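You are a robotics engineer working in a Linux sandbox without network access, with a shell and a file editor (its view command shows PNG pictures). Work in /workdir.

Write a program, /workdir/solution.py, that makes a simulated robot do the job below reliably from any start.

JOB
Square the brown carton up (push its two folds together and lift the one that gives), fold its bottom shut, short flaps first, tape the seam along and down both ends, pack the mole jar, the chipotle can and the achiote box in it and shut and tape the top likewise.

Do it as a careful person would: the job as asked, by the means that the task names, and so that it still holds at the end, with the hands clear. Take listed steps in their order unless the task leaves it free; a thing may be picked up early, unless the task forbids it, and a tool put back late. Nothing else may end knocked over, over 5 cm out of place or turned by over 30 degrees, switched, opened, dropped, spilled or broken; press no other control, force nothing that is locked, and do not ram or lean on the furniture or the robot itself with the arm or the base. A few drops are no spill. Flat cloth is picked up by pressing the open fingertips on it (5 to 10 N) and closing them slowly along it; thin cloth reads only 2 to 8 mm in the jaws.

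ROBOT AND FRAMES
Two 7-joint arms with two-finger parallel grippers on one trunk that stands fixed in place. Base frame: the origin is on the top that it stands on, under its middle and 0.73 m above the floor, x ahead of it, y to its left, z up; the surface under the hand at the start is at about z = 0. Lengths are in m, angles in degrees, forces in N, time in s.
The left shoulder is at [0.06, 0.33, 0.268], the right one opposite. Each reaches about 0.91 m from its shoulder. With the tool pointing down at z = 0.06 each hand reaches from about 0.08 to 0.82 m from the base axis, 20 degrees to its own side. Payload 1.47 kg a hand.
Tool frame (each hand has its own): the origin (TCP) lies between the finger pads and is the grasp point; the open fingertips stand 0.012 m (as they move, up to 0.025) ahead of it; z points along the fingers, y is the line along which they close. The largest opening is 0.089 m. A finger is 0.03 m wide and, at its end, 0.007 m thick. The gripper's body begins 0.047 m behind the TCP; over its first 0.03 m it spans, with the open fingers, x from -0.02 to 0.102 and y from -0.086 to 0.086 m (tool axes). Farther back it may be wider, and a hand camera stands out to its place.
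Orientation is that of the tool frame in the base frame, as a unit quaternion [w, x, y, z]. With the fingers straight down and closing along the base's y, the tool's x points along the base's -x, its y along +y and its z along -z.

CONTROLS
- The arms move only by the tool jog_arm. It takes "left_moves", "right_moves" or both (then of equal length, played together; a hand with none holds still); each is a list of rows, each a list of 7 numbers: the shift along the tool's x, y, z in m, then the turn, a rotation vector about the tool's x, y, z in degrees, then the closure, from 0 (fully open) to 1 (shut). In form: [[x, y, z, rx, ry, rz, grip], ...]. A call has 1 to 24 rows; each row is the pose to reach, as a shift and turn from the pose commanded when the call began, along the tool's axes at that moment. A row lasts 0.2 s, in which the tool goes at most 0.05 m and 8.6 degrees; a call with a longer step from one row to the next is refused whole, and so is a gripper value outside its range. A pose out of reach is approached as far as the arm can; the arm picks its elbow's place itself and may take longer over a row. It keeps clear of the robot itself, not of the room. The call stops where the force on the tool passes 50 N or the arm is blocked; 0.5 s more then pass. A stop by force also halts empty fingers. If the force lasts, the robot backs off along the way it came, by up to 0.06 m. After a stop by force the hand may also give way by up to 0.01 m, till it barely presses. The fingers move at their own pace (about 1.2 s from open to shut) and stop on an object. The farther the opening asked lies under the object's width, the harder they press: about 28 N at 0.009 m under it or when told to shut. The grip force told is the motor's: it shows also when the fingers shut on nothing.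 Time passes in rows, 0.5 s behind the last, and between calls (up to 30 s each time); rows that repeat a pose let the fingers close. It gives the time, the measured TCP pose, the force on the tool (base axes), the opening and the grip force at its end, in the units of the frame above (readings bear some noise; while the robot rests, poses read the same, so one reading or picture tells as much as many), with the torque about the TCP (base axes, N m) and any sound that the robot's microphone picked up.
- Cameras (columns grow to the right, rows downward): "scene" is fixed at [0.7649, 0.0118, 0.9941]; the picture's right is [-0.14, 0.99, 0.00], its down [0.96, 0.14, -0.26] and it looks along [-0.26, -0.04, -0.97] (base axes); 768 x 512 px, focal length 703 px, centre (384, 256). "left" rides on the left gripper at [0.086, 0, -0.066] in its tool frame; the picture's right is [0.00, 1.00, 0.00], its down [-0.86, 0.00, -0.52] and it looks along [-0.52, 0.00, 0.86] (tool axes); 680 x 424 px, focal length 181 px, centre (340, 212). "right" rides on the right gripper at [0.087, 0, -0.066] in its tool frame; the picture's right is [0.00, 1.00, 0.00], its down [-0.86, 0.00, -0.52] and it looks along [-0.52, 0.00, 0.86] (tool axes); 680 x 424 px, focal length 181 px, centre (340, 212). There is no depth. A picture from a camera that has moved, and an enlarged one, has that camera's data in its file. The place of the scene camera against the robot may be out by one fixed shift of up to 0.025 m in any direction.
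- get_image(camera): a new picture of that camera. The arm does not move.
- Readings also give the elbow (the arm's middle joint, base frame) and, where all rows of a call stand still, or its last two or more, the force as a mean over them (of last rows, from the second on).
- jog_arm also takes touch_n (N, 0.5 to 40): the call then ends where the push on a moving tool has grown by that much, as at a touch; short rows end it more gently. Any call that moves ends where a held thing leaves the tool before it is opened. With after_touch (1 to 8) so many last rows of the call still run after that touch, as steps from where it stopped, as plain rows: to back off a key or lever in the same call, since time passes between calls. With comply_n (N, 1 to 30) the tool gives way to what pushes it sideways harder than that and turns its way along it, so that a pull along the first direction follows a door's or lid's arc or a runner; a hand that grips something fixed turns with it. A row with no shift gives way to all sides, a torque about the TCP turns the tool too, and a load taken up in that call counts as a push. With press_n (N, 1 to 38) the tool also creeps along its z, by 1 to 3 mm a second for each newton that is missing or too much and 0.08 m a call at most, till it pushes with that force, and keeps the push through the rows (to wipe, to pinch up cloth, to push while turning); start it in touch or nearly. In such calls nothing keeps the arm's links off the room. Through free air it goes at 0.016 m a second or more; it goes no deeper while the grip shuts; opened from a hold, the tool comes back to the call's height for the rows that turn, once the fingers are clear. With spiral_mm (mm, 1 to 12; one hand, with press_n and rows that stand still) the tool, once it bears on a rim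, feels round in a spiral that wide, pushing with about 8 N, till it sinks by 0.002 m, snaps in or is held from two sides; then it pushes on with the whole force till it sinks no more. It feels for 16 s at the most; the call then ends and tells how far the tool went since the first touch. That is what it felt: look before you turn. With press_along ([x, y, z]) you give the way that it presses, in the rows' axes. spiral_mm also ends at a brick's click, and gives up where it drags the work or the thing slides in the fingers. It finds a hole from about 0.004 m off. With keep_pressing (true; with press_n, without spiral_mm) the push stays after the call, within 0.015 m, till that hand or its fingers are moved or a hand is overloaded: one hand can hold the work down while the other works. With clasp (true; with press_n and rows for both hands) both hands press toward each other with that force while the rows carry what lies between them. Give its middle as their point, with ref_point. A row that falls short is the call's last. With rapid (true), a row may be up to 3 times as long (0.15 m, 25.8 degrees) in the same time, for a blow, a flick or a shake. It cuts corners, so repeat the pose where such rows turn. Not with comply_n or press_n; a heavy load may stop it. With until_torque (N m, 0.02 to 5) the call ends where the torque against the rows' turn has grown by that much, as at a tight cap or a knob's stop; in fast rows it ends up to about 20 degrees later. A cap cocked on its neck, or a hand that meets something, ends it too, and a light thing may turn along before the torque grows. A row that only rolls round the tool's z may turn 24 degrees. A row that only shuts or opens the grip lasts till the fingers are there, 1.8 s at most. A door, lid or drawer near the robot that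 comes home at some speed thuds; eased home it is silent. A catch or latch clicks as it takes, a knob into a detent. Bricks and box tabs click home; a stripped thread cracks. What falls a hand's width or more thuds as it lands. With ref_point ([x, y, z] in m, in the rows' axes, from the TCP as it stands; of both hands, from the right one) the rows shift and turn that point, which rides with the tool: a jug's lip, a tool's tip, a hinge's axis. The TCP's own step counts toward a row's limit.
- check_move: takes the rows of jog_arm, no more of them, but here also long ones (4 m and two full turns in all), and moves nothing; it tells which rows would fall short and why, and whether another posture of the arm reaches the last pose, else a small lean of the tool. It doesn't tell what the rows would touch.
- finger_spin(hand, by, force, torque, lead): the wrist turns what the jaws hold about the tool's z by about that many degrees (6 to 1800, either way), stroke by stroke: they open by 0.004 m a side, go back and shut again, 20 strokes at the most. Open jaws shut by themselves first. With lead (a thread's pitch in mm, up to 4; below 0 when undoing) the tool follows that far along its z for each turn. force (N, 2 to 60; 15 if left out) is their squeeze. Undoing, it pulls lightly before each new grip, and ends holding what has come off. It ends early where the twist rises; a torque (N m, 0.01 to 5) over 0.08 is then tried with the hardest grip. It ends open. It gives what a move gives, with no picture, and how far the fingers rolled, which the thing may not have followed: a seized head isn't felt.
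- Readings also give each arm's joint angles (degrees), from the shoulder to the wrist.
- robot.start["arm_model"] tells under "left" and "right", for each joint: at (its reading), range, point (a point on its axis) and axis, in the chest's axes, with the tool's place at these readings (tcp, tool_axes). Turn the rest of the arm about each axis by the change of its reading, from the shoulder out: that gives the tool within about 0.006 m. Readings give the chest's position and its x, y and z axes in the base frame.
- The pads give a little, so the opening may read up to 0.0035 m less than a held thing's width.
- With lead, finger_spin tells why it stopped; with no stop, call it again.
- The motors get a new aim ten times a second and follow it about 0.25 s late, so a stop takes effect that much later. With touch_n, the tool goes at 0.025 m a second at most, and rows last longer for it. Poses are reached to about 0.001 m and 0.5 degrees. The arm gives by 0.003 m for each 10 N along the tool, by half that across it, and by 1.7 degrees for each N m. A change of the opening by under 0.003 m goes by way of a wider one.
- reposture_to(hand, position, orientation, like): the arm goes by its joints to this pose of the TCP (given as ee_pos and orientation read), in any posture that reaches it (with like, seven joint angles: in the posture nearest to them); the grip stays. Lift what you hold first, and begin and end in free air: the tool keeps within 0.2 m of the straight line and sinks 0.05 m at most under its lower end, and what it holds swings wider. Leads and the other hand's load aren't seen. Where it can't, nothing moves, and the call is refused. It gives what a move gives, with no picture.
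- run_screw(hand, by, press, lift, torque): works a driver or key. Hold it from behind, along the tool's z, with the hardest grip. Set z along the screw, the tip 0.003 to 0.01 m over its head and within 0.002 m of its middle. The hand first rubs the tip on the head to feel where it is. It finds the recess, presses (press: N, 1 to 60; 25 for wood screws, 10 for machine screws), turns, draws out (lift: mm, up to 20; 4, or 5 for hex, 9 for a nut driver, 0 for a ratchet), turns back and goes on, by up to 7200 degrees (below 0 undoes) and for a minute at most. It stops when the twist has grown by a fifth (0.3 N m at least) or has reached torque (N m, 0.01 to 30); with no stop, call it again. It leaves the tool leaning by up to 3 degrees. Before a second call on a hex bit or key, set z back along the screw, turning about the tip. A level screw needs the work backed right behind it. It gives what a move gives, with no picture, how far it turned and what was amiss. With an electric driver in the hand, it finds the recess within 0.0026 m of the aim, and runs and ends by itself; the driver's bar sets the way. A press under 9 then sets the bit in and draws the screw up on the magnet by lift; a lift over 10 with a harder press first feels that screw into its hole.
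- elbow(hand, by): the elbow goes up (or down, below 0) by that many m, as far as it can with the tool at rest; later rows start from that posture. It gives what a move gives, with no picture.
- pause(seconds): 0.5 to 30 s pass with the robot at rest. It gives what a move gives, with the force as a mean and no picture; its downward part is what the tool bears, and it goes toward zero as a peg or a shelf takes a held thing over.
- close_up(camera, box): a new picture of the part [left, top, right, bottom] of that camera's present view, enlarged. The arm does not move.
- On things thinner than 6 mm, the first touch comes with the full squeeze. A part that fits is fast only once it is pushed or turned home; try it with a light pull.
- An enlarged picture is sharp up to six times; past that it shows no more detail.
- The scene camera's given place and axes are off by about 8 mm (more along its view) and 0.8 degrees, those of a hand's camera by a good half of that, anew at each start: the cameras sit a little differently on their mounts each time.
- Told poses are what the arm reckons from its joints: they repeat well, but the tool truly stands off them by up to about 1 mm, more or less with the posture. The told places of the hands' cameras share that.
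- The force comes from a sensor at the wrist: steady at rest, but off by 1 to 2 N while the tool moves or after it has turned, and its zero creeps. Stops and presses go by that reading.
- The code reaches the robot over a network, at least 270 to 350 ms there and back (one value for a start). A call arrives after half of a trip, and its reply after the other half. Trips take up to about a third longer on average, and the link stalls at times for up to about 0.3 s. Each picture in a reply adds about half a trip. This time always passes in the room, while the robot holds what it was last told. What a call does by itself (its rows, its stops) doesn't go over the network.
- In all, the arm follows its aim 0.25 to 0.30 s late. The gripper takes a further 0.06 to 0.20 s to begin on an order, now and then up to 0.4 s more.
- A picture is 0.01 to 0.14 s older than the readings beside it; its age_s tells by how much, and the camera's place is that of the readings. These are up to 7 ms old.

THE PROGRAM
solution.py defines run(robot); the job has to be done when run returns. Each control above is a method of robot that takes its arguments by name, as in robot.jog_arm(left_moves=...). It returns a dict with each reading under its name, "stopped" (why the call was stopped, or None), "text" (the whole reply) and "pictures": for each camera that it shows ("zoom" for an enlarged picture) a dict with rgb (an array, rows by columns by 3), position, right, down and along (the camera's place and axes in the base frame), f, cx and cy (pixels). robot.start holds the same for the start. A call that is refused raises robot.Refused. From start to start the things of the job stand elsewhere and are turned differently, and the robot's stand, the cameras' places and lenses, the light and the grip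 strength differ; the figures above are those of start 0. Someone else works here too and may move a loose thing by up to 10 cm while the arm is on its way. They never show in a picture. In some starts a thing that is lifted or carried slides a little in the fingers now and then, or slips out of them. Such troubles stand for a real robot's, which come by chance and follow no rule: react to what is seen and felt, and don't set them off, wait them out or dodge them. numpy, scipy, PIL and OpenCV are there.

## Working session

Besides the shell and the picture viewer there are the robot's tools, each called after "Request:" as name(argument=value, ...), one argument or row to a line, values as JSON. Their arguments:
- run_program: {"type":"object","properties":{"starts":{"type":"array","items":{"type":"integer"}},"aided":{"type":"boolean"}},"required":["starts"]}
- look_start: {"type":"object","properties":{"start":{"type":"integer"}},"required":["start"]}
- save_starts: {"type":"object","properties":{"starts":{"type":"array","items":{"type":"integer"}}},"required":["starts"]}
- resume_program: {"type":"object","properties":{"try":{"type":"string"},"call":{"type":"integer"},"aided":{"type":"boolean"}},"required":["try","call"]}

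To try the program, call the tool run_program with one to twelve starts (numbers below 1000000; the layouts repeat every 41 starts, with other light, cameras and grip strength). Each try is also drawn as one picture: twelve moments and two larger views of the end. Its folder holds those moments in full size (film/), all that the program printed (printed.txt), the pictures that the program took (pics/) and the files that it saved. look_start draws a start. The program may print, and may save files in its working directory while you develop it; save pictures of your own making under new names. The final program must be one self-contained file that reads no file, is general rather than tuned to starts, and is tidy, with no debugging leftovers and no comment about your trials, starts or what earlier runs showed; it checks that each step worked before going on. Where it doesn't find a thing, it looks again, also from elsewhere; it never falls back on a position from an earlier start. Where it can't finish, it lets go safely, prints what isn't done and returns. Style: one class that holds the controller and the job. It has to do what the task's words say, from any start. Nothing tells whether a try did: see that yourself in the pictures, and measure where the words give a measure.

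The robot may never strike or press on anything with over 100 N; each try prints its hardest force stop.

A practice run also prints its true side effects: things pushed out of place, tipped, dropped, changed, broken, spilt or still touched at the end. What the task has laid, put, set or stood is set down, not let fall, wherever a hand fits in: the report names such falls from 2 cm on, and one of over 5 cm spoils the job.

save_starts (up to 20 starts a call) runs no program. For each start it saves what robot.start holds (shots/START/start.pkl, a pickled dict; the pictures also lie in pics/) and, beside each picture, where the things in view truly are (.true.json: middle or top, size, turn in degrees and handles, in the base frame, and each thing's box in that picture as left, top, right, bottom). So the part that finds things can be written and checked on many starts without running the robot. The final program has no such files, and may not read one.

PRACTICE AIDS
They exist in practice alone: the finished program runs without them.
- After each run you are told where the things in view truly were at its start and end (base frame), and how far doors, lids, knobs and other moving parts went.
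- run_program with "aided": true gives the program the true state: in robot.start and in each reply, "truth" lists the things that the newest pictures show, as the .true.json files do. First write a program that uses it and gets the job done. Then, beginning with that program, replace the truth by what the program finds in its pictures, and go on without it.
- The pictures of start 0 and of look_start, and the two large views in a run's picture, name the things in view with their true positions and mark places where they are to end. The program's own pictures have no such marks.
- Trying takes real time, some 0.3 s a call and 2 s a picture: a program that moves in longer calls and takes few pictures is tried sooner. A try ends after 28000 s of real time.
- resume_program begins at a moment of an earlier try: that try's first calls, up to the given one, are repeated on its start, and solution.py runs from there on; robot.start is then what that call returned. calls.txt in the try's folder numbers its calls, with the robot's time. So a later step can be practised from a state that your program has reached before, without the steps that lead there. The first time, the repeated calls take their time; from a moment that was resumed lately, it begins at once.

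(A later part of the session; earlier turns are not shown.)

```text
truly, at the start (base frame, m): mole jar middle [0.511, 0.21, 0.038], turned -74.0 degrees; brown carton inside top [0.554, -0.214, 0.089], turned 75.0 degrees; chipotle can middle [0.416, 0.2, 0.027], turned -92.0 degrees; achiote box middle [0.322, 0.19, 0.019], turned -80.0 degrees; carton leaflet middle [0.245, -0.144, 0.133], turned 92.0 degrees; brown carton left top flap middle [0.415, -0.213, 0.009], turned to 0.0 degrees (shut 90.0, open 0.0); brown carton front top flap middle [0.42, -0.178, 0.002], turned to 0.0 degrees (shut 90.0, open 0.0); brown carton left wall middle [0.502, -0.236, 0.009], turned to 2.0 degrees (shut 90.0, open 0.0); brown carton left bottom flap middle [0.588, -0.259, 0.009], turned to 0.0 degrees (shut 90.0, open 0.0); brown carton back top flap middle [0.463, -0.014, 0.012], turned to 0.0 degrees (shut 90.0, open 0.0); brown carton front bottom flap middle [0.601, -0.226, 0.002], turned to 0.0 degrees (shut 90.0, open 0.0); aluminum tray middle [0.416, 0.2, 0.007], turned -84.0 degrees; brown carton back wall middle [0.554, -0.038, 0.012], turned to 178.0 degrees (shut 90.0, open 0.0); red tape gun middle [0.528, -0.441, 0.029], turned -175.0 degrees; brown carton back bottom flap middle [0.645, -0.062, 0.012], turned to 0.0 degrees (shut 90.0, open 0.0); dial middle [0.36, 0.56, 0.218], turned to 0.0 degrees (shut 0.0, open 355.0)
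truly, at the end (base frame, m): brown carton middle [0.389, -0.172, 0.052], turned 103.0 degrees; brown carton left top flap middle [0.49, -0.227, 0.098], turned to 90.9 degrees (shut 90.0, open 0.0); brown carton left wall middle [0.501, -0.268, 0.052], turned to 88.1 degrees (shut 90.0, open 0.0); brown carton front top flap middle [0.431, -0.162, 0.103], turned to 90.1 degrees (shut 90.0, open 0.0); brown carton back top flap middle [0.515, -0.137, 0.103], turned to 90.0 degrees (shut 90.0, open 0.0); red tape gun middle [0.53, -0.443, 0.029], turned -175.0 degrees; brown carton right top flap middle [0.457, -0.073, 0.099], turned to 90.4 degrees (shut 90.0, open 0.0); aluminum tray middle [0.416, 0.2, 0.007], turned -84.0 degrees; brown carton right wall middle [0.446, -0.031, 0.052], turned to 88.1 degrees (shut 90.0, open 0.0); brown carton back wall middle [0.557, -0.128, 0.052], turned to 91.9 degrees (shut 90.0, open 0.0); carton leaflet middle [0.245, -0.144, 0.133], turned 92.0 degrees; kitchen timer middle [0.36, 0.56, 0.187], turned 80.0 degrees
truly, parts that move: brown carton left top flap turns from 90 (shut) to 0 (open) degrees: 0 at the start, 0 to 149.5 on the way, 90.9 at the end; brown carton front top flap turns from 90 (shut) to 0 (open) degrees: 0 at the start, -0.2 to 90.1 on the way, 90.1 at the end; brown carton left wall turns from 90 (shut) to 0 (open) degrees: 2 at the start, 2 to 135.1 on the way, 88.1 at the end; brown carton left bottom flap turns from 90 (shut) to 0 (open) degrees: 0 at the start, 0 to 149 on the way, 89.7 at the end; brown carton back top flap turns from 90 (shut) to 0 (open) degrees: 0 at the start, -1 to 90.3 on the way, 90 at the end; brown carton front bottom flap turns from 90 (shut) to 0 (open) degrees: 0 at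 the start, 0 to 90.1 on the way, 90 at the end; brown carton back wall turns from 90 (shut) to 0 (open) degrees: 178 at the start, 45 to 178 on the way, 91.9 at the end; brown carton back bottom flap turns from 90 (shut) to 0 (open) degrees: 0 at the start, 0 to 90.3 on the way, 90 at the end
last step 20

start 4115: the program ran to its end; ended at 1251 s after 693 calls; force stops 0; side effects: none; picture: runs/067_start4115/film.png
truly, at the start (base frame, m): mole jar middle [0.503, 0.199, 0.038], turned -110.0 degrees; brown carton inside top [0.588, -0.184, 0.089], turned 96.0 degrees; chipotle can middle [0.42, 0.246, 0.027], turned -128.0 degrees; achiote box middle [0.338, 0.293, 0.019], turned -116.0 degrees; aluminum tray middle [0.42, 0.246, 0.007], turned -120.0 degrees; carton leaflet middle [0.255, -0.136, 0.133], turned 93.0 degrees; brown carton back top flap middle [0.432, -0.03, 0.012], turned to 0.0 degrees (shut 90.0, open 0.0); brown carton back wall middle [0.526, -0.02, 0.012], turned to 178.0 degrees (shut 90.0, open 0.0); brown carton back bottom flap middle [0.619, -0.01, 0.012], turned to 0.0 degrees (shut 90.0, open 0.0); brown carton front top flap middle [0.45, -0.199, 0.002], turned to 0.0 degrees (shut 90.0, open 0.0); brown carton left top flap middle [0.458, -0.233, 0.009], turned to 0.0 degrees (shut 90.0, open 0.0); brown carton left wall middle [0.547, -0.224, 0.009], turned to 2.0 degrees (shut 90.0, open 0.0); brown carton left bottom flap middle [0.637, -0.215, 0.009], turned to 0.0 degrees (shut 90.0, open 0.0); brown carton front bottom flap middle [0.637, -0.179, 0.002], turned to 0.0 degrees (shut 90.0, open 0.0)
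truly, at the end (base frame, m): brown carton middle [0.385, -0.22, 0.052], turned 96.0 degrees; brown carton left top flap middle [0.478, -0.288, 0.098], turned to 90.9 degrees (shut 90.0, open 0.0); brown carton back top flap middle [0.515, -0.203, 0.103], turned to 90.1 degrees (shut 90.0, open 0.0); brown carton front top flap middle [0.428, -0.216, 0.103], turned to 90.2 degrees (shut 90.0, open 0.0); brown carton left wall middle [0.483, -0.331, 0.052], turned to 88.3 degrees (shut 90.0, open 0.0); brown carton right top flap middle [0.465, -0.131, 0.098], turned to 92.2 degrees (shut 90.0, open 0.0); brown carton back wall middle [0.558, -0.199, 0.052], turned to 91.7 degrees (shut 90.0, open 0.0); aluminum tray middle [0.42, 0.246, 0.007], turned -120.0 degrees; brown carton right wall middle [0.46, -0.088, 0.052], turned to 88.3 degrees (shut 90.0, open 0.0); red tape gun middle [0.52, -0.52, 0.029], turned -158.0 degrees; carton leaflet middle [0.255, -0.136, 0.133], turned 93.0 degrees
truly, parts that move: brown carton back top flap turns from 90 (shut) to 0 (open) degrees: 0 at the start, -1.6 to 90.4 on the way, 90.1 at the end; brown carton back wall turns from 90 (shut) to 0 (open) degrees: 178 at the start, 45 to 178 on the way, 91.7 at the end; brown carton back bottom flap turns from 90 (shut) to 0 (open) degrees: 0 at the start, 0 to 90.3 on the way, 90 at the end; brown carton front top flap turns from 90 (shut) to 0 (open) degrees: 0 at the start, -0.3 to 90.2 on the way, 90.2 at the end; brown carton left top flap turns from 90 (shut) to 0 (open) degrees: 0 at the start, 0 to 149.6 on the way, 90.9 at the end; brown carton left wall turns from 90 (shut) to 0 (open) degrees: 2 at the start, 2 to 135.1 on the way, 88.3 at the end; brown carton left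 bottom flap turns from 90 (shut) to 0 (open) degrees: 0 at the start, 0 to 151 on the way, 89.7 at the end; brown carton front bottom flap turns from 90 (shut) to 0 (open) degrees: 0 at the start, 0 to 90.1 on the way, 90 at the end
[6] call 187: the tape gun has slipped from the fingers (eturn_gun>put_back>set_down>reach>swing>check_held)
last step 20

start 4116: the program ran to its end; ended at 1334 s after 718 calls; force stops 0; side effects: none; picture: runs/067_start4116/film.png
truly, at the start (base frame, m): mole jar middle [0.7, 0.314, 0.038], turned -69.0 degrees; brown carton inside top [0.633, -0.122, 0.089], turned 83.0 degrees; chipotle can middle [0.607, 0.297, 0.027], turned -87.0 degrees; achiote box middle [0.513, 0.279, 0.019], turned -75.0 degrees; carton leaflet middle [0.265, 0.002, 0.133], turned 76.0 degrees; brown carton left top flap middle [0.495, -0.141, 0.009], turned to 0.0 degrees (shut 90.0, open 0.0); brown carton front top flap middle [0.496, -0.106, 0.002], turned to 0.0 degrees (shut 90.0, open 0.0); brown carton back top flap middle [0.516, 0.063, 0.012], turned to 0.0 degrees (shut 90.0, open 0.0); aluminum tray middle [0.607, 0.297, 0.007], turned -79.0 degrees; dial middle [0.46, 0.56, 0.218], turned to 0.0 degrees (shut 0.0, open 355.0); brown carton left wall middle [0.585, -0.152, 0.009], turned to 2.0 degrees (shut 90.0, open 0.0); kitchen timer middle [0.46, 0.56, 0.187], turned 80.0 degrees; brown carton back wall middle [0.609, 0.052, 0.012], turned to 178.0 degrees (shut 90.0, open 0.0); brown carton left bottom flap middle [0.674, -0.163, 0.009], turned to 0.0 degrees (shut 90.0, open 0.0); brown carton front bottom flap middle [0.682, -0.128, 0.002], turned to 0.0 degrees (shut 90.0, open 0.0); brown carton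 back bottom flap middle [0.702, 0.04, 0.012], turned to 0.0 degrees (shut 90.0, open 0.0)
truly, at the end (base frame, m): brown carton middle [0.495, 0.001, 0.052], turned 94.0 degrees; brown carton right top flap middle [0.577, 0.088, 0.099], turned to 90.8 degrees (shut 90.0, open 0.0); brown carton front top flap middle [0.538, 0.004, 0.103], turned to 90.0 degrees (shut 90.0, open 0.0); brown carton right wall middle [0.573, 0.131, 0.052], turned to 88.1 degrees (shut 90.0, open 0.0); brown carton back top flap middle [0.625, 0.016, 0.103], turned to 89.9 degrees (shut 90.0, open 0.0); red tape gun middle [0.617, -0.394, 0.029], turned -175.0 degrees; brown carton left top flap middle [0.586, -0.069, 0.098], turned to 91.2 degrees (shut 90.0, open 0.0); brown carton back wall middle [0.668, 0.019, 0.052], turned to 91.9 degrees (shut 90.0, open 0.0); brown carton left wall middle [0.59, -0.112, 0.052], turned to 88.1 degrees (shut 90.0, open 0.0); aluminum tray middle [0.607, 0.297, 0.007], turned -79.0 degrees; carton leaflet middle [0.265, 0.002, 0.133], turned 76.0 degrees; dial middle [0.46, 0.56, 0.218], turned to 0.0 degrees (shut 0.0, open 355.0); kitchen timer middle [0.46, 0.56, 0.187], turned 80.0 degrees
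truly, parts that move: brown carton left top flap turns from 90 (shut) to 0 (open) degrees: 0 at the start, 0 to 149.9 on the way, 91.2 at the end; brown carton front top flap turns from 90 (shut) to 0 (open) degrees: 0 at the start, 0 to 90.2 on the way, 90 at the end; brown carton back top flap turns from 90 (shut) to 0 (open) degrees: 0 at the start, -1.5 to 90.3 on the way, 89.9 at the end; dial turns from 0 (shut) to 355 (open) degrees: 0 at the start, 0 to 0 on the way, 0 at the end; brown carton left wall turns from 90 (shut) to 0 (open) degrees: 2 at the start, 2 to 135.1 on the way, 88.1 at the end; brown carton back wall turns from 90 (shut) to 0 (open) degrees: 178 at the start, 45 to 178 on the way, 91.9 at the end; brown carton left bottom flap turns from 90 (shut) to 0 (open) degrees: 0 at the start, 0 to 149.7 on the way, 89.7 at the end; brown carton front bottom flap turns from 90 (shut) to 0 (open) degrees: 0 at the start, 0 to 90.3 on the way, 90 at the end
[8] call 257: the tape has not stuck all along (check_strip)
last step 20

start 4120: the program ran to its end; ended at 535 s after 315 calls; force stops 0; side effects: tape gun on the floor; picture: runs/067_start4120/film.png
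truly, at the start (base frame, m): mole jar middle [0.35, 0.309, 0.038], turned 108.0 degrees; brown carton inside top [0.588, -0.062, 0.089], turned 86.0 degrees; chipotle can middle [0.444, 0.322, 0.027], turned 90.0 degrees; achiote box middle [0.538, 0.335, 0.019], turned 102.0 degrees; aluminum tray middle [0.444, 0.322, 0.007], turned 98.0 degrees; carton leaflet middle [0.206, -0.039, 0.133], turned 80.0 degrees; brown carton back top flap middle [0.461, 0.116, 0.012], turned to 0.0 degrees (shut 90.0, open 0.0); brown carton left top flap middle [0.452, -0.089, 0.009], turned to 0.0 degrees (shut 90.0, open 0.0); brown carton front top flap middle [0.45, -0.053, 0.002], turned to 0.0 degrees (shut 90.0, open 0.0); brown carton back wall middle [0.555, 0.11, 0.012], turned to 178.0 degrees (shut 90.0, open 0.0); brown carton left wall middle [0.542, -0.095, 0.009], turned to 2.0 degrees (shut 90.0, open 0.0); brown carton back bottom flap middle [0.649, 0.104, 0.012], turned to 0.0 degrees (shut 90.0, open 0.0); brown carton left bottom flap middle [0.631, -0.1, 0.009], turned to 0.0 degrees (shut 90.0, open 0.0); dial middle [0.36, 0.66, 0.218], turned to 0.0 degrees (shut 0.0, open 355.0); red tape gun middle [0.501, -0.388, 0.029], turned 163.0 degrees; kitchen timer middle [0.36, 0.66, 0.187], turned 80.0 degrees
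truly, at the end (base frame, m): brown carton middle [0.47, -0.022, 0.137], turned -77.0 degrees; mole jar middle [0.35, 0.309, 0.038], turned 108.0 degrees; brown carton inside top [0.554, -0.003, 0.181], turned -77.0 degrees; chipotle can middle [0.444, 0.322, 0.027], turned 90.0 degrees; achiote box middle [0.538, 0.335, 0.019], turned 102.0 degrees; brown carton left bottom flap middle [0.536, 0.072, 0.182], turned to 92.1 degrees (shut 90.0, open 0.0); brown carton left wall middle [0.528, 0.114, 0.137], turned to 88.4 degrees (shut 90.0, open 0.0); brown carton front bottom flap middle [0.512, -0.012, 0.187], turned to 90.1 degrees (shut 90.0, open 0.0); brown carton back bottom flap middle [0.598, 0.003, 0.187], turned to 90.1 degrees (shut 90.0, open 0.0); brown carton back wall middle [0.64, 0.012, 0.137], turned to 91.6 degrees (shut 90.0, open 0.0); aluminum tray middle [0.444, 0.322, 0.007], turned 98.0 degrees; brown carton right wall middle [0.582, -0.124, 0.137], turned to 88.4 degrees (shut 90.0, open 0.0); brown carton right bottom flap middle [0.574, -0.081, 0.183], turned to 89.8 degrees (shut 90.0, open 0.0); brown carton front top flap middle [0.471, -0.022, 0.043], turned to 1.1 degrees (shut 90.0, open 0.0); brown carton back top flap middle [0.64, 0.012, 0.043], turned to 0.4 degrees (shut 90.0, open 0.0); brown carton right top flap middle [0.582, -0.123, 0.047], turned to 0.3 degrees (shut 90.0, open 0.0)
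truly, parts that move: brown carton back top flap turns from 90 (shut) to 0 (open) degrees: 0 at the start, -1 to 1.5 on the way, 0.4 at the end; brown carton left top flap turns from 90 (shut) to 0 (open) degrees: 0 at the start, 0 to 0 on the way, 0 at the end; brown carton front top flap turns from 90 (shut) to 0 (open) degrees: 0 at the start, -0.2 to 1.4 on the way, 1.1 at the end; brown carton back wall turns from 90 (shut) to 0 (open) degrees: 178 at the start, 45 to 178 on the way, 91.6 at the end; brown carton left wall turns from 90 (shut) to 0 (open) degrees: 2 at the start, 2 to 135.1 on the way, 88.4 at the end; brown carton back bottom flap turns from 90 (shut) to 0 (open) degrees: 0 at the start, 0 to 90.3 on the way, 90.1 at the end; brown carton left bottom flap turns from 90 (shut) to 0 (open) degrees: 0 at the start, 0 to 151.4 on the way, 92.1 at the end; dial turns from 0 (shut) to 355 (open) degrees: 0 at the start, 0 to 0 on the way, 0 at the end
[8] call 268: the tape gun has slipped from the fingers (bring_gun>reach>glide>go>move>check_held)
[8] call 281: the tape gun is not to be seen as it should be (return_gun>right_the_gun>find)
[8] call 291: the tape gun is not to be seen as it should be (return_gun>right_the_gun>find)
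[8] call 301: the tape gun is not to be seen as it should be (return_gun>right_the_gun>find)
[8] call 311: the tape gun is not to be seen as it should be (return_gun>right_the_gun>find)
last step 8

start 4121: the program ran to its end; ended at 1263 s after 691 calls; force stops 0; side effects: none; picture: runs/067_start4121/film.png
truly, at the start (base frame, m): mole jar middle [0.699, 0.362, 0.038], turned -59.0 degrees; brown carton inside top [0.664, -0.146, 0.089], turned 93.0 degrees; chipotle can middle [0.61, 0.328, 0.027], turned -77.0 degrees; achiote box middle [0.522, 0.293, 0.019], turned -65.0 degrees; carton leaflet middle [0.273, -0.032, 0.133], turned 74.0 degrees; brown carton left top flap middle [0.532, -0.188, 0.009], turned to 0.0 degrees (shut 90.0, open 0.0); brown carton front top flap middle [0.526, -0.153, 0.002], turned to 0.0 degrees (shut 90.0, open 0.0); brown carton left wall middle [0.622, -0.183, 0.009], turned to 2.0 degrees (shut 90.0, open 0.0); brown carton back top flap middle [0.517, 0.016, 0.012], turned to 0.0 degrees (shut 90.0, open 0.0); aluminum tray middle [0.61, 0.328, 0.007], turned -69.0 degrees; red tape gun middle [0.617, -0.373, 0.029], turned -176.0 degrees; brown carton back wall middle [0.61, 0.022, 0.012], turned to 178.0 degrees (shut 90.0, open 0.0); brown carton left bottom flap middle [0.712, -0.178, 0.009], turned to 0.0 degrees (shut 90.0, open 0.0); brown carton front bottom flap middle [0.713, -0.143, 0.002], turned to 0.0 degrees (shut 90.0, open 0.0); dial middle [0.46, 0.66, 0.218], turned to 0.0 degrees (shut 0.0, open 355.0); brown carton back bottom flap middle [0.704, 0.027, 0.012], turned to 0.0 degrees (shut 90.0, open 0.0)
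truly, at the end (base frame, m): brown carton middle [0.521, 0.022, 0.052], turned 96.0 degrees; brown carton right top flap middle [0.601, 0.112, 0.099], turned to 89.8 degrees (shut 90.0, open 0.0); brown carton front top flap middle [0.564, 0.027, 0.103], turned to 90.1 degrees (shut 90.0, open 0.0); brown carton right wall middle [0.595, 0.155, 0.052], turned to 87.9 degrees (shut 90.0, open 0.0); brown carton back top flap middle [0.65, 0.041, 0.103], turned to 89.9 degrees (shut 90.0, open 0.0); red tape gun middle [0.618, -0.381, 0.029], turned -175.0 degrees; brown carton left top flap middle [0.614, -0.044, 0.099], turned to 90.2 degrees (shut 90.0, open 0.0); brown carton back wall middle [0.693, 0.046, 0.052], turned to 92.1 degrees (shut 90.0, open 0.0); brown carton left wall middle [0.62, -0.087, 0.052], turned to 87.9 degrees (shut 90.0, open 0.0); aluminum tray middle [0.61, 0.328, 0.007], turned -69.0 degrees; carton leaflet middle [0.274, -0.032, 0.133], turned 74.0 degrees
truly, parts that move: brown carton left top flap turns from 90 (shut) to 0 (open) degrees: 0 at the start, 0 to 148.8 on the way, 90.2 at the end; brown carton front top flap turns from 90 (shut) to 0 (open) degrees: 0 at the start, 0 to 90.2 on the way, 90.1 at the end; brown carton left wall turns from 90 (shut) to 0 (open) degrees: 2 at the start, 2 to 135.1 on the way, 87.9 at the end; brown carton back top flap turns from 90 (shut) to 0 (open) degrees: 0 at the start, -1.5 to 90.3 on the way, 89.9 at the end; brown carton back wall turns from 90 (shut) to 0 (open) degrees: 178 at the start, 45 to 178 on the way, 92.1 at the end; brown carton left bottom flap turns from 90 (shut) to 0 (open) degrees: 0 at the start, 0 to 147.7 on the way, 89.7 at the end; brown carton front bottom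 flap turns from 90 (shut) to 0 (open) degrees: 0 at the start, 0 to 90 on the way, 90 at the end; dial turns from 0 (shut) to 355 (open) degrees: 0 at the start, 0 to 0 on the way, 0 at the end
[12] call 392: the chipotle can has slipped from the fingers (stow>pick>shift>go>move>check_held)
last step 20

start 4124: the program ran to its end; ended at 1100 s after 616 calls; force stops 0; side effects: none; picture: runs/067_start4124/film.png
truly, at the start (base frame, m): mole jar middle [0.575, 0.199, 0.038], turned -100.0 degrees; brown carton inside top [0.622, -0.215, 0.089], turned 85.0 degrees; chipotle can middle [0.486, 0.232, 0.027], turned -118.0 degrees; achiote box middle [0.397, 0.264, 0.019], turned -106.0 degrees; brown carton left top flap middle [0.484, -0.237, 0.009], turned to 0.0 degrees (shut 90.0, open 0.0); carton leaflet middle [0.242, -0.208, 0.133], turned 90.0 degrees; brown carton front top flap middle [0.484, -0.202, 0.002], turned to 0.0 degrees (shut 90.0, open 0.0); brown carton left wall middle [0.574, -0.246, 0.009], turned to 2.0 degrees (shut 90.0, open 0.0); brown carton back top flap middle [0.5, -0.033, 0.012], turned to 0.0 degrees (shut 90.0, open 0.0); red tape gun middle [0.542, -0.442, 0.029], turned 175.0 degrees; aluminum tray middle [0.486, 0.232, 0.007], turned -110.0 degrees; brown carton left bottom flap middle [0.664, -0.254, 0.009], turned to 0.0 degrees (shut 90.0, open 0.0); brown carton back wall middle [0.593, -0.042, 0.012], turned to 178.0 degrees (shut 90.0, open 0.0); brown carton front bottom flap middle [0.671, -0.22, 0.002], turned to 0.0 degrees (shut 90.0, open 0.0); brown carton back bottom flap middle [0.687, -0.051, 0.012], turned to 0.0 degrees (shut 90.0, open 0.0); dial middle [0.36, 0.56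, 0.218], turned to 0.0 degrees (shut 0.0, open 355.0)
truly, at the end (base frame, m): brown carton middle [0.404, -0.121, 0.052], turned 111.0 degrees; brown carton left top flap middle [0.512, -0.161, 0.099], turned to 90.4 degrees (shut 90.0, open 0.0); brown carton right top flap middle [0.457, -0.014, 0.099], turned to 90.2 degrees (shut 90.0, open 0.0); brown carton left wall middle [0.528, -0.201, 0.052], turned to 88.3 degrees (shut 90.0, open 0.0); brown carton right wall middle [0.44, 0.026, 0.052], turned to 88.3 degrees (shut 90.0, open 0.0); brown carton front top flap middle [0.444, -0.105, 0.103], turned to 90.3 degrees (shut 90.0, open 0.0); brown carton back top flap middle [0.524, -0.069, 0.103], turned to 90.1 degrees (shut 90.0, open 0.0); red tape gun middle [0.54, -0.447, 0.029], turned 175.0 degrees; aluminum tray middle [0.486, 0.232, 0.007], turned -110.0 degrees; brown carton back wall middle [0.564, -0.054, 0.052], turned to 91.7 degrees (shut 90.0, open 0.0); carton leaflet middle [0.242, -0.208, 0.133], turned 90.0 degrees; dial middle [0.36, 0.56, 0.218], turned to 0.0 degrees (shut 0.0, open 355.0); kitchen timer middle [0.36, 0.56, 0.187], turned 80.0 degrees
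truly, parts that move: brown carton left top flap turns from 90 (shut) to 0 (open) degrees: 0 at the start, 0 to 149.2 on the way, 90.4 at the end; brown carton front top flap turns from 90 (shut) to 0 (open) degrees: 0 at the start, 0 to 90.3 on the way, 90.3 at the end; brown carton left wall turns from 90 (shut) to 0 (open) degrees: 2 at the start, 2 to 135.1 on the way, 88.3 at the end; brown carton back top flap turns from 90 (shut) to 0 (open) degrees: 0 at the start, -1.5 to 90.3 on the way, 90.1 at the end; brown carton left bottom flap turns from 90 (shut) to 0 (open) degrees: 0 at the start, 0 to 148.8 on the way, 89.7 at the end; brown carton back wall turns from 90 (shut) to 0 (open) degrees: 178 at the start, 45 to 178 on the way, 91.7 at the end; brown carton front bottom flap turns from 90 (shut) to 0 (open) degrees: 0 at the start, 0 to 90 on the way, 90 at the end; brown carton back bottom flap turns from 90 (shut) to 0 (open) degrees: 0 at the start, 0 to 90.3 on the way, 90 at the end
last step 20

start 4126: the program ran to its end; ended at 1313 s after 666 calls; force stops 0; side effects: none; picture: runs/067_start4126/film.png
truly, at the start (base frame, m): mole jar middle [0.539, 0.3, 0.038], turned 79.0 degrees; brown carton inside top [0.653, -0.24, 0.089], turned 90.0 degrees; chipotle can middle [0.627, 0.266, 0.027], turned 61.0 degrees; achiote box middle [0.716, 0.232, 0.019], turned 73.0 degrees; dial middle [0.46, 0.56, 0.218], turned to 0.0 degrees (shut 0.0, open 355.0); kitchen timer middle [0.46, 0.56, 0.187], turned 80.0 degrees; kitchen scale tare button middle [0.282, 0.631, 0.189], slid to -0.0 (shut 0.0, open 0.002); kitchen scale middle [0.2, 0.57, 0.179], turned 94.0 degrees; white plate middle [0.435, 0.8, 0.18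], turned 90.0 degrees; carton leaflet middle [0.242, -0.013, 0.133], turned 70.0 degrees; brown carton back top flap middle [0.513, -0.07, 0.012], turned to 0.0 degrees (shut 90.0, open 0.0); brown carton front top flap middle [0.514, -0.24, 0.002], turned to 0.0 degrees (shut 90.0, open 0.0); brown carton left top flap middle [0.518, -0.275, 0.009], turned to 0.0 degrees (shut 90.0, open 0.0); left drawer middle [0.631, 0.745, 0.024], slid to 0.0 (shut 0.0, open 0.38); brown carton right top flap middle [0.517, -0.035, 0.005], turned to -0.0 degrees (shut 90.0, open 0.0); brown carton back wall middle [0.607, -0.07, 0.012], turned to 178.0 degrees (shut 90.0, open 0.0)
truly, at the end (base frame, m): brown carton middle [0.393, -0.199, 0.052], turned 114.0 degrees; brown carton left top flap middle [0.503, -0.233, 0.099], turned to 90.7 degrees (shut 90.0, open 0.0); brown carton front top flap middle [0.433, -0.181, 0.103], turned to 90.2 degrees (shut 90.0, open 0.0); brown carton left wall middle [0.522, -0.272, 0.052], turned to 88.1 degrees (shut 90.0, open 0.0); brown carton back top flap middle [0.51, -0.14, 0.103], turned to 90.1 degrees (shut 90.0, open 0.0); brown carton right top flap middle [0.44, -0.089, 0.098], turned to 91.2 degrees (shut 90.0, open 0.0); brown carton back wall middle [0.549, -0.123, 0.052], turned to 91.9 degrees (shut 90.0, open 0.0); brown carton right wall middle [0.421, -0.05, 0.052], turned to 88.1 degrees (shut 90.0, open 0.0); red tape gun middle [0.605, -0.486, 0.029], turned -165.0 degrees; aluminum tray middle [0.627, 0.266, 0.007], turned 69.0 degrees; carton leaflet middle [0.242, -0.013, 0.133], turned 70.0 degrees; dial middle [0.46, 0.56, 0.218], turned to 0.0 degrees (shut 0.0, open 355.0); kitchen timer middle [0.46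, 0.56, 0.187], turned 80.0 degrees
truly, parts that move: dial turns from 0 (shut) to 355 (open) degrees: 0 at the start, 0 to 0 on the way, 0 at the end; kitchen scale tare button slides from 0 (shut) to 2 (open) mm: -0 at the start, -0 to -0 on the way, -0 at the end; brown carton back top flap turns from 90 (shut) to 0 (open) degrees: 0 at the start, -1.5 to 90.3 on the way, 90.1 at the end; brown carton front top flap turns from 90 (shut) to 0 (open) degrees: 0 at the start, 0 to 90.2 on the way, 90.2 at the end; brown carton left top flap turns from 90 (shut) to 0 (open) degrees: 0 at the start, 0 to 149.1 on the way, 90.7 at the end; left drawer slides from 0 (shut) to 380 (open) mm: 0 at the start, 0 to 0 on the way, 0 at the end; brown carton right top flap turns from 90 (shut) to 0 (open) degrees: -0 at the start, -0 to 149.6 on the way, 91.2 at the end; brown carton back wall turns from 90 (shut) to 0 (open) degrees: 178 at the start, 45 to 178 on the way, 91.9 at the end
[18] call 577: the left arm has no room to work (set_for_tape>swivel>carry>approach>reach)
[18] call 577: the left arm has no room to work (set_for_tape>swivel>carry>approach>reach)
[18] call 577: the left arm has no room to work (set_for_tape>swivel>carry>approach>reach)
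last step 20

start 4130: the program ran to its end; ended at 1458 s after 763 calls; force stops 0; side effects: none; picture: runs/067_start4130/film.png
truly, at the start (base frame, m): mole jar middle [0.611, 0.219, 0.038], turned 88.0 degrees; brown carton inside top [0.735, -0.2, 0.089], turned 98.0 degrees; chipotle can middle [0.704, 0.199, 0.027], turned 70.0 degrees; achiote box middle [0.797, 0.179, 0.019], turned 82.0 degrees; kitchen scale tare button middle [0.382, 0.631, 0.189], slid to -0.0 (shut 0.0, open 0.002); dial middle [0.56, 0.56, 0.218], turned to 0.0 degrees (shut 0.0, open 355.0); kitchen timer middle [0.56, 0.56, 0.187], turned 80.0 degrees; white plate middle [0.535, 0.8, 0.18], turned 90.0 degrees; kitchen scale middle [0.3, 0.57, 0.179], turned 94.0 degrees; carton leaflet middle [0.383, -0.134, 0.133], turned 100.0 degrees; left drawer middle [0.73, 0.745, 0.024], slid to 0.0 (shut 0.0, open 0.38); brown carton left top flap middle [0.607, -0.255, 0.009], turned to 0.0 degrees (shut 90.0, open 0.0); brown carton front top flap middle [0.598, -0.22, 0.002], turned to 0.0 degrees (shut 90.0, open 0.0); brown carton back top flap middle [0.573, -0.052, 0.012], turned to 0.0 degrees (shut 90.0, open 0.0)
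truly, at the end (base frame, m): brown carton middle [0.742, -0.058, 0.052], turned -68.0 degrees; dial middle [0.56, 0.56, 0.218], turned to 0.0 degrees (shut 0.0, open 355.0); kitchen timer middle [0.56, 0.56, 0.187], turned 80.0 degrees; red tape gun middle [0.723, -0.494, 0.029], turned -173.0 degrees; brown carton right top flap middle [0.691, -0.167, 0.098], turned to 91.4 degrees (shut 90.0, open 0.0); aluminum tray middle [0.704, 0.199, 0.007], turned 78.0 degrees; brown carton left top flap middle [0.634, -0.02, 0.098], turned to 91.0 degrees (shut 90.0, open 0.0); brown carton right wall middle [0.709, -0.206, 0.052], turned to 87.9 degrees (shut 90.0, open 0.0); brown carton left wall middle [0.616, 0.019, 0.052], turned to 87.9 degrees (shut 90.0, open 0.0); brown carton back top flap middle [0.623, -0.113, 0.103], turned to 90.3 degrees (shut 90.0, open 0.0); brown carton front top flap middle [0.702, -0.074, 0.103], turned to 90.2 degrees (shut 90.0, open 0.0); brown carton back wall middle [0.583, -0.129, 0.052], turned to 92.1 degrees (shut 90.0, open 0.0)
truly, parts that move: kitchen scale tare button slides from 0 (shut) to 2 (open) mm: -0 at the start, -0 to -0 on the way, -0 at the end; dial turns from 0 (shut) to 355 (open) degrees: 0 at the start, 0 to 0 on the way, 0 at the end; left drawer slides from 0 (shut) to 380 (open) mm: 0 at the start, 0 to 0 on the way, 0 at the end; brown carton left top flap turns from 90 (shut) to 0 (open) degrees: 0 at the start, 0 to 149.7 on the way, 91 at the end; brown carton front top flap turns from 90 (shut) to 0 (open) degrees: 0 at the start, -0.9 to 90.3 on the way, 90.2 at the end; brown carton back top flap turns from 90 (shut) to 0 (open) degrees: 0 at the start, -0.3 to 90.3 on the way, 90.3 at the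 end; brown carton left wall turns from 90 (shut) to 0 (open) degrees: 2 at the start, 2 to 135 on the way, 87.9 at the end; brown carton right top flap turns from 90 (shut) to 0 (open) degrees: -0 at the start, -0 to 150.2 on the way, 91.4 at the end
[7] call 201: the left arm has no room to work (set_for_tape>swivel>carry>approach>reach)
[7] call 201: the left arm has no room to work (set_for_tape>swivel>carry>approach>reach)
[13] call 438: the achiote box has slipped from the fingers (stow>pick>shift>go>move>check_held)
[17] call 575: the tape gun has slipped from the fingers (_gun>take_gun>shift>go>move>settle>move>check_held)
[17] call 596: the tape gun has slipped from the fingers (_gun>take_gun>shift>go>move>settle>move>check_held)
[17] call 644: the right arm would hit something (lay_strip>roll>shift>go>move>guard)
[17] call 695: the right arm would hit something (lay_strip>roll>shift>go>move>guard)
[17] call 746: the right arm would hit something (lay_strip>roll>shift>go>move>guard)
last step 17

start 4136: the program ran to its end; ended at 1207 s after 657 calls; force stops 0; side effects: none; picture: runs/067_start4136/film.png
truly, at the start (base frame, m): brown carton middle [0.584, -0.157, 0.002], turned 78.0 degrees; mole jar middle [0.601, 0.331, 0.038], turned -77.0 degrees; brown carton inside top [0.627, -0.167, 0.089], turned 78.0 degrees; chipotle can middle [0.506, 0.326, 0.027], turned -95.0 degrees; achiote box middle [0.412, 0.322, 0.019], turned -83.0 degrees; red tape gun middle [0.586, -0.429, 0.029], turned -175.0 degrees; brown carton left bottom flap middle [0.664, -0.211, 0.009], turned to 0.0 degrees (shut 90.0, open 0.0); brown carton front bottom flap middle [0.675, -0.177, 0.002], turned to 0.0 degrees (shut 90.0, open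 0.0); brown carton left wall middle [0.576, -0.192, 0.009], turned to 2.0 degrees (shut 90.0, open 0.0); brown carton left top flap middle [0.488, -0.172, 0.009], turned to 0.0 degrees (shut 90.0, open 0.0); carton leaflet middle [0.322, 0.012, 0.133], turned 89.0 degrees; brown carton front top flap middle [0.492, -0.137, 0.002], turned to 0.0 degrees (shut 90.0, open 0.0); brown carton back bottom flap middle [0.711, -0.011, 0.012], turned to 0.0 degrees (shut 90.0, open 0.0); brown carton back wall middle [0.619, 0.009, 0.012], turned to 178.0 degrees (shut 90.0, open 0.0); aluminum tray middle [0.506, 0.326, 0.007], turned -87.0 degrees; brown carton back top flap middle [0.528, 0.029, 0.012], turned to 0.0 degrees (shut 90.0, open 0.0)
truly, at the end (base frame, m): brown carton middle [0.455, -0.134, 0.052], turned 96.0 degrees; brown carton left top flap middle [0.548, -0.2, 0.098], turned to 92.1 degrees (shut 90.0, open 0.0); brown carton left wall middle [0.554, -0.243, 0.052], turned to 87.8 degrees (shut 90.0, open 0.0); brown carton front top flap middle [0.498, -0.129, 0.103], turned to 90.1 degrees (shut 90.0, open 0.0); brown carton back top flap middle [0.584, -0.114, 0.103], turned to 89.9 degrees (shut 90.0, open 0.0); brown carton right top flap middle [0.535, -0.043, 0.099], turned to 89.8 degrees (shut 90.0, open 0.0); red tape gun middle [0.58, -0.429, 0.029], turned -173.0 degrees; brown carton right wall middle [0.529, 0.0, 0.052], turned to 87.8 degrees (shut 90.0, open 0.0); brown carton back wall middle [0.627, -0.109, 0.052], turned to 92.2 degrees (shut 90.0, open 0.0); aluminum tray middle [0.506, 0.326, 0.007], turned -87.0 degrees; carton leaflet middle [0.322, 0.012, 0.133], turned 89.0 degrees
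truly, parts that move: brown carton left bottom flap turns from 90 (shut) to 0 (open) degrees: 0 at the start, 0 to 149.7 on the way, 89.7 at the end; brown carton front bottom flap turns from 90 (shut) to 0 (open) degrees: 0 at the start, 0 to 90.1 on the way, 90 at the end; brown carton left wall turns from 90 (shut) to 0 (open) degrees: 2 at the start, 2 to 135.1 on the way, 87.8 at the end; brown carton left top flap turns from 90 (shut) to 0 (open) degrees: 0 at the start, 0 to 151.2 on the way, 92.1 at the end; brown carton front top flap turns from 90 (shut) to 0 (open) degrees: 0 at the start, -0.2 to 90.1 on the way, 90.1 at the end; brown carton back bottom flap turns from 90 (shut) to 0 (open) degrees: 0 at the start, 0 to 90.3 on the way, 90 at the end; brown carton back wall turns from 90 (shut) to 0 (open) degrees: 178 at the start, 45 to 178 on the way, 92.2 at the end; brown carton back top flap turns from 90 (shut) to 0 (open) degrees: 0 at the start, -1.2 to 90.3 on the way, 89.9 at the end
last step 20
```

```bash
cd /workdir; grep -E "TROUBLE|reach -|place (-|0\.[01])" -B0 /tmp/dry67.txt | cut -c1-260 | head -0; python3 - <<'EOF'
import re
t=open('/tmp/dry67.txt').read()
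for b in re.split(r'\n(?=\d+: cpu)',t):
    L=[l for l in b.split('\n')[1:] if re.search(r'TROUBLE|reach (-|0\.0)|place (-|0\.[01])',l)]
    if L: print(b.split(':')[0],*[re.sub(r'\[\'.*?\]|\([\d. -]*\)|<\d+>','',l)[:230] for l in L],sep='\n')
EOF
grep -B6 -A2 "gun has slipped" runs/067_start4120/out.txt | cut -c1-100; python3 dev/gunlog.py 067_start4120 265 269;  grep -B8 "TROUBLE 644" runs/067_start4130/out.txt | cut -c1-130
```

```text
3
   [10] route [ 28 42 -45 92 68 98 57] [-109 -37 98 140 106 88 -10] [0.035 0.03 ] 87 75; TROUBLE there is no free way for the right arm     
11
   [7] reach 0.07 left room gap 0.009 ball 6 slack 17 haste 16 [-68 -49 104 106 38 46 158]      
 see carton 0.554 -0.004 -44 q0.88 err 3 -2 0.6
clasp [(10, 0), (10, 0)] 11.5
  carried 9.3 88.4 Bb=90 Fb=90 Lb=92 Rb=90 F [-3.5  8.7  0.5] [ 4.8 -8.7 -0.3]
== 8 tape the second half of the bottom seam call 248 t=433
 see carton 0.555 -0.005 -77 q0.89 err 2 -0 0.2
 see gun 0.587 -0.399 163 q0.71 err -1 -0 0.4
Trying to tape the second half of the bottom seam: the tape gun has slipped from the fingers.
TROUBLE 268 bring_gun>reach>glide>go>move>check_held
swing right [ 30. -32. -35. 127. -20.  54.   3.] [ 73.4  -7.3 -67.1 149.1 -10.5 -37.8   7.4] stopped
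266 jog ['r'] [0.5446, -0.3864, 0.1174] [0.3, -0.2, -4.3] 0.0221 [-43.  18.  23.] [46.  1. -6.] 0
267 jog ['r'] [0.6005, -0.2351, 0.3187] [1.7, -1.5, -1.3] 0.0012 [-214.  145.  219.] [-266.  208.  269.] 0
268 pau [] [0.6004, -0.2354, 0.3175] [1.7, -1.4, -1.4] 0.0 None None 0
roll [ 2.3 -4.  -0.4] 2
roll [ 2.  -3.6 -0.5] 3
wall 0.005640958134525354
roll [ 0.8 -0.4  7.5] 5
halt in row 3 (left hand): the held thing left the tool; the commanded pose is now the measured o
roll [ 0.6 -0.4  8.7] 7
right leaflet gap -0.004 ball 11 slack 17 haste 2 [ 54.  51. -56. 122.  -4. -78.  51.]
Trying to tape the first half of the top seam: the right arm would hit something.
TROUBLE 644 lay_strip>roll>shift>go>move>guard
```

```bash
cd /workdir && awk '/^== 18/,/^== 19/' runs/067_start4126/out.txt | grep -v -E "^Trying|^TROUBLE|carried" | cut -c1-120 | sed 's/  */ /g'; awk '/^== 7/,/^== 8/' runs/067_start4130/out.txt | grep -v -E "^Trying|^TROUBLE|carried" | cut -c1-120| sed 's/  */ /g'; awk '/^== 14/,/^== 15/' runs/067_start4130/out.txt | cut -c1-100; grep -E "^(place|reach (-|0\.[01])|route|refused|astray)" runs/067_*/out.txt | sed 's/runs.067_start//; s/.out.txt//; s/  */ /g' | cut -c1-110 | grep -v -E "^41(26|30)"
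```

```text
== 18 turn the carton round call 560 t=1084
 see carton 0.451 -0.211 -70 q0.85 err 0 -0 0.2
clasp [(0, 0), (-22, 0)] 13.3
reach -1.24 left room gap -0.057 ball 9 slack 12 haste 18 [-50. -54. 99. 112. 53. 52. 163.]
reach -0.28 left room gap -0.009 ball 10 slack 1 haste 18 [-54. -40. 110. 114. 35. 42. 174.]
reach -0.38 left room gap -0.014 ball 9 slack 2 haste 17 [-54. -41. 109. 114. 37. 43. 173.]
reach -0.02 left room gap 0.004 ball 10 slack 13 haste 17 [-55. -39. 108. 116. 50. 44. 162.]
 see carton 0.454 -0.252 -136 q0.87 err 1 -1 -0.0
clasp [(0, 0), (0, 0)] 15.4
 see carton 0.502 -0.200 -224 q0.91 err 1 -1 1.0
clasp [(-35, 0), (10, 0)] 13.8
== 19 tape the second half of the top seam call 613 t=1212
== 7 turn the carton round call 186 t=358
reach 0.16 left room gap 0.013 ball 6 slack 8 haste 18 [-152. -51. 167. 60. 48. 55. 38.]
 see carton 0.627 -0.151 120 q0.88 err 1 -1 -1.2
clasp [(32, 0), (10, 0)] 10.4
reach -0.18 left room gap -0.004 ball 6 slack 2 haste 20 [-154. -49. 173. 64. 43. 51. 40.]
reach -0.33 left room gap -0.011 ball 6 slack 8 haste 18 [-146. -50. 167. 63. 47. 51. 42.]
reach 0.12 left room gap 0.011 ball 6 slack 11 haste 20 [ 98. 50. -67. 100. 21. 38. 164.]
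swing left [-153. -49. 151. 41. 54. 80. 46.] [-150. -50.6 141.7 41.4 61.9 82.4 44.4] None
 see carton 0.655 -0.126 45 q0.86 err 3 -2 -1.3
clasp [(32, 0), (20, 0)] 12.2
 see carton 0.641 -0.116 -44 q0.87 err 0 -1 0.7
clasp [(10, 0), (32, 0)] 14.4
== 8 tape the second half of the bottom seam call 244 t=496
== 14 set the carton straight to shut its top call 484 t=975
place -0.32 [  0.638  -0.091 -64.   ]
place -0.21 [  0.662  -0.093 -71.   ]
 see carton 0.589 -0.070 -76 q0.86 err 1 -2 -1.4
clasp [(10, 0), (10, 0)] 9.7
  carried 8.3 87.9 Bb=90 Lb=90 Rb=90 F [-1.2  8.4 -0.3] [-0.1 -8.4 -0.2]
== 15 fold the short top flaps call 501 t=1025
4100:reach 0.06 left room gap 0.059 ball 6 slack 5 haste 15 [ -84. 9. 86. 121. -15. 42. -165.]
4101:refused left 2 [ -9. -9. 21. 122. -77. 19. -0.] it found no way there; nothing moved
4115:astray left [ 0.004 0.005 -0. ] [ -6.9 8.9 37.5 122.8 52.8 36.3 84.3] 
4121:astray left [0.002 0.006 0.001] [-3.1 23.5 -1.6 97.8 47. 68.1 67.4] 
```

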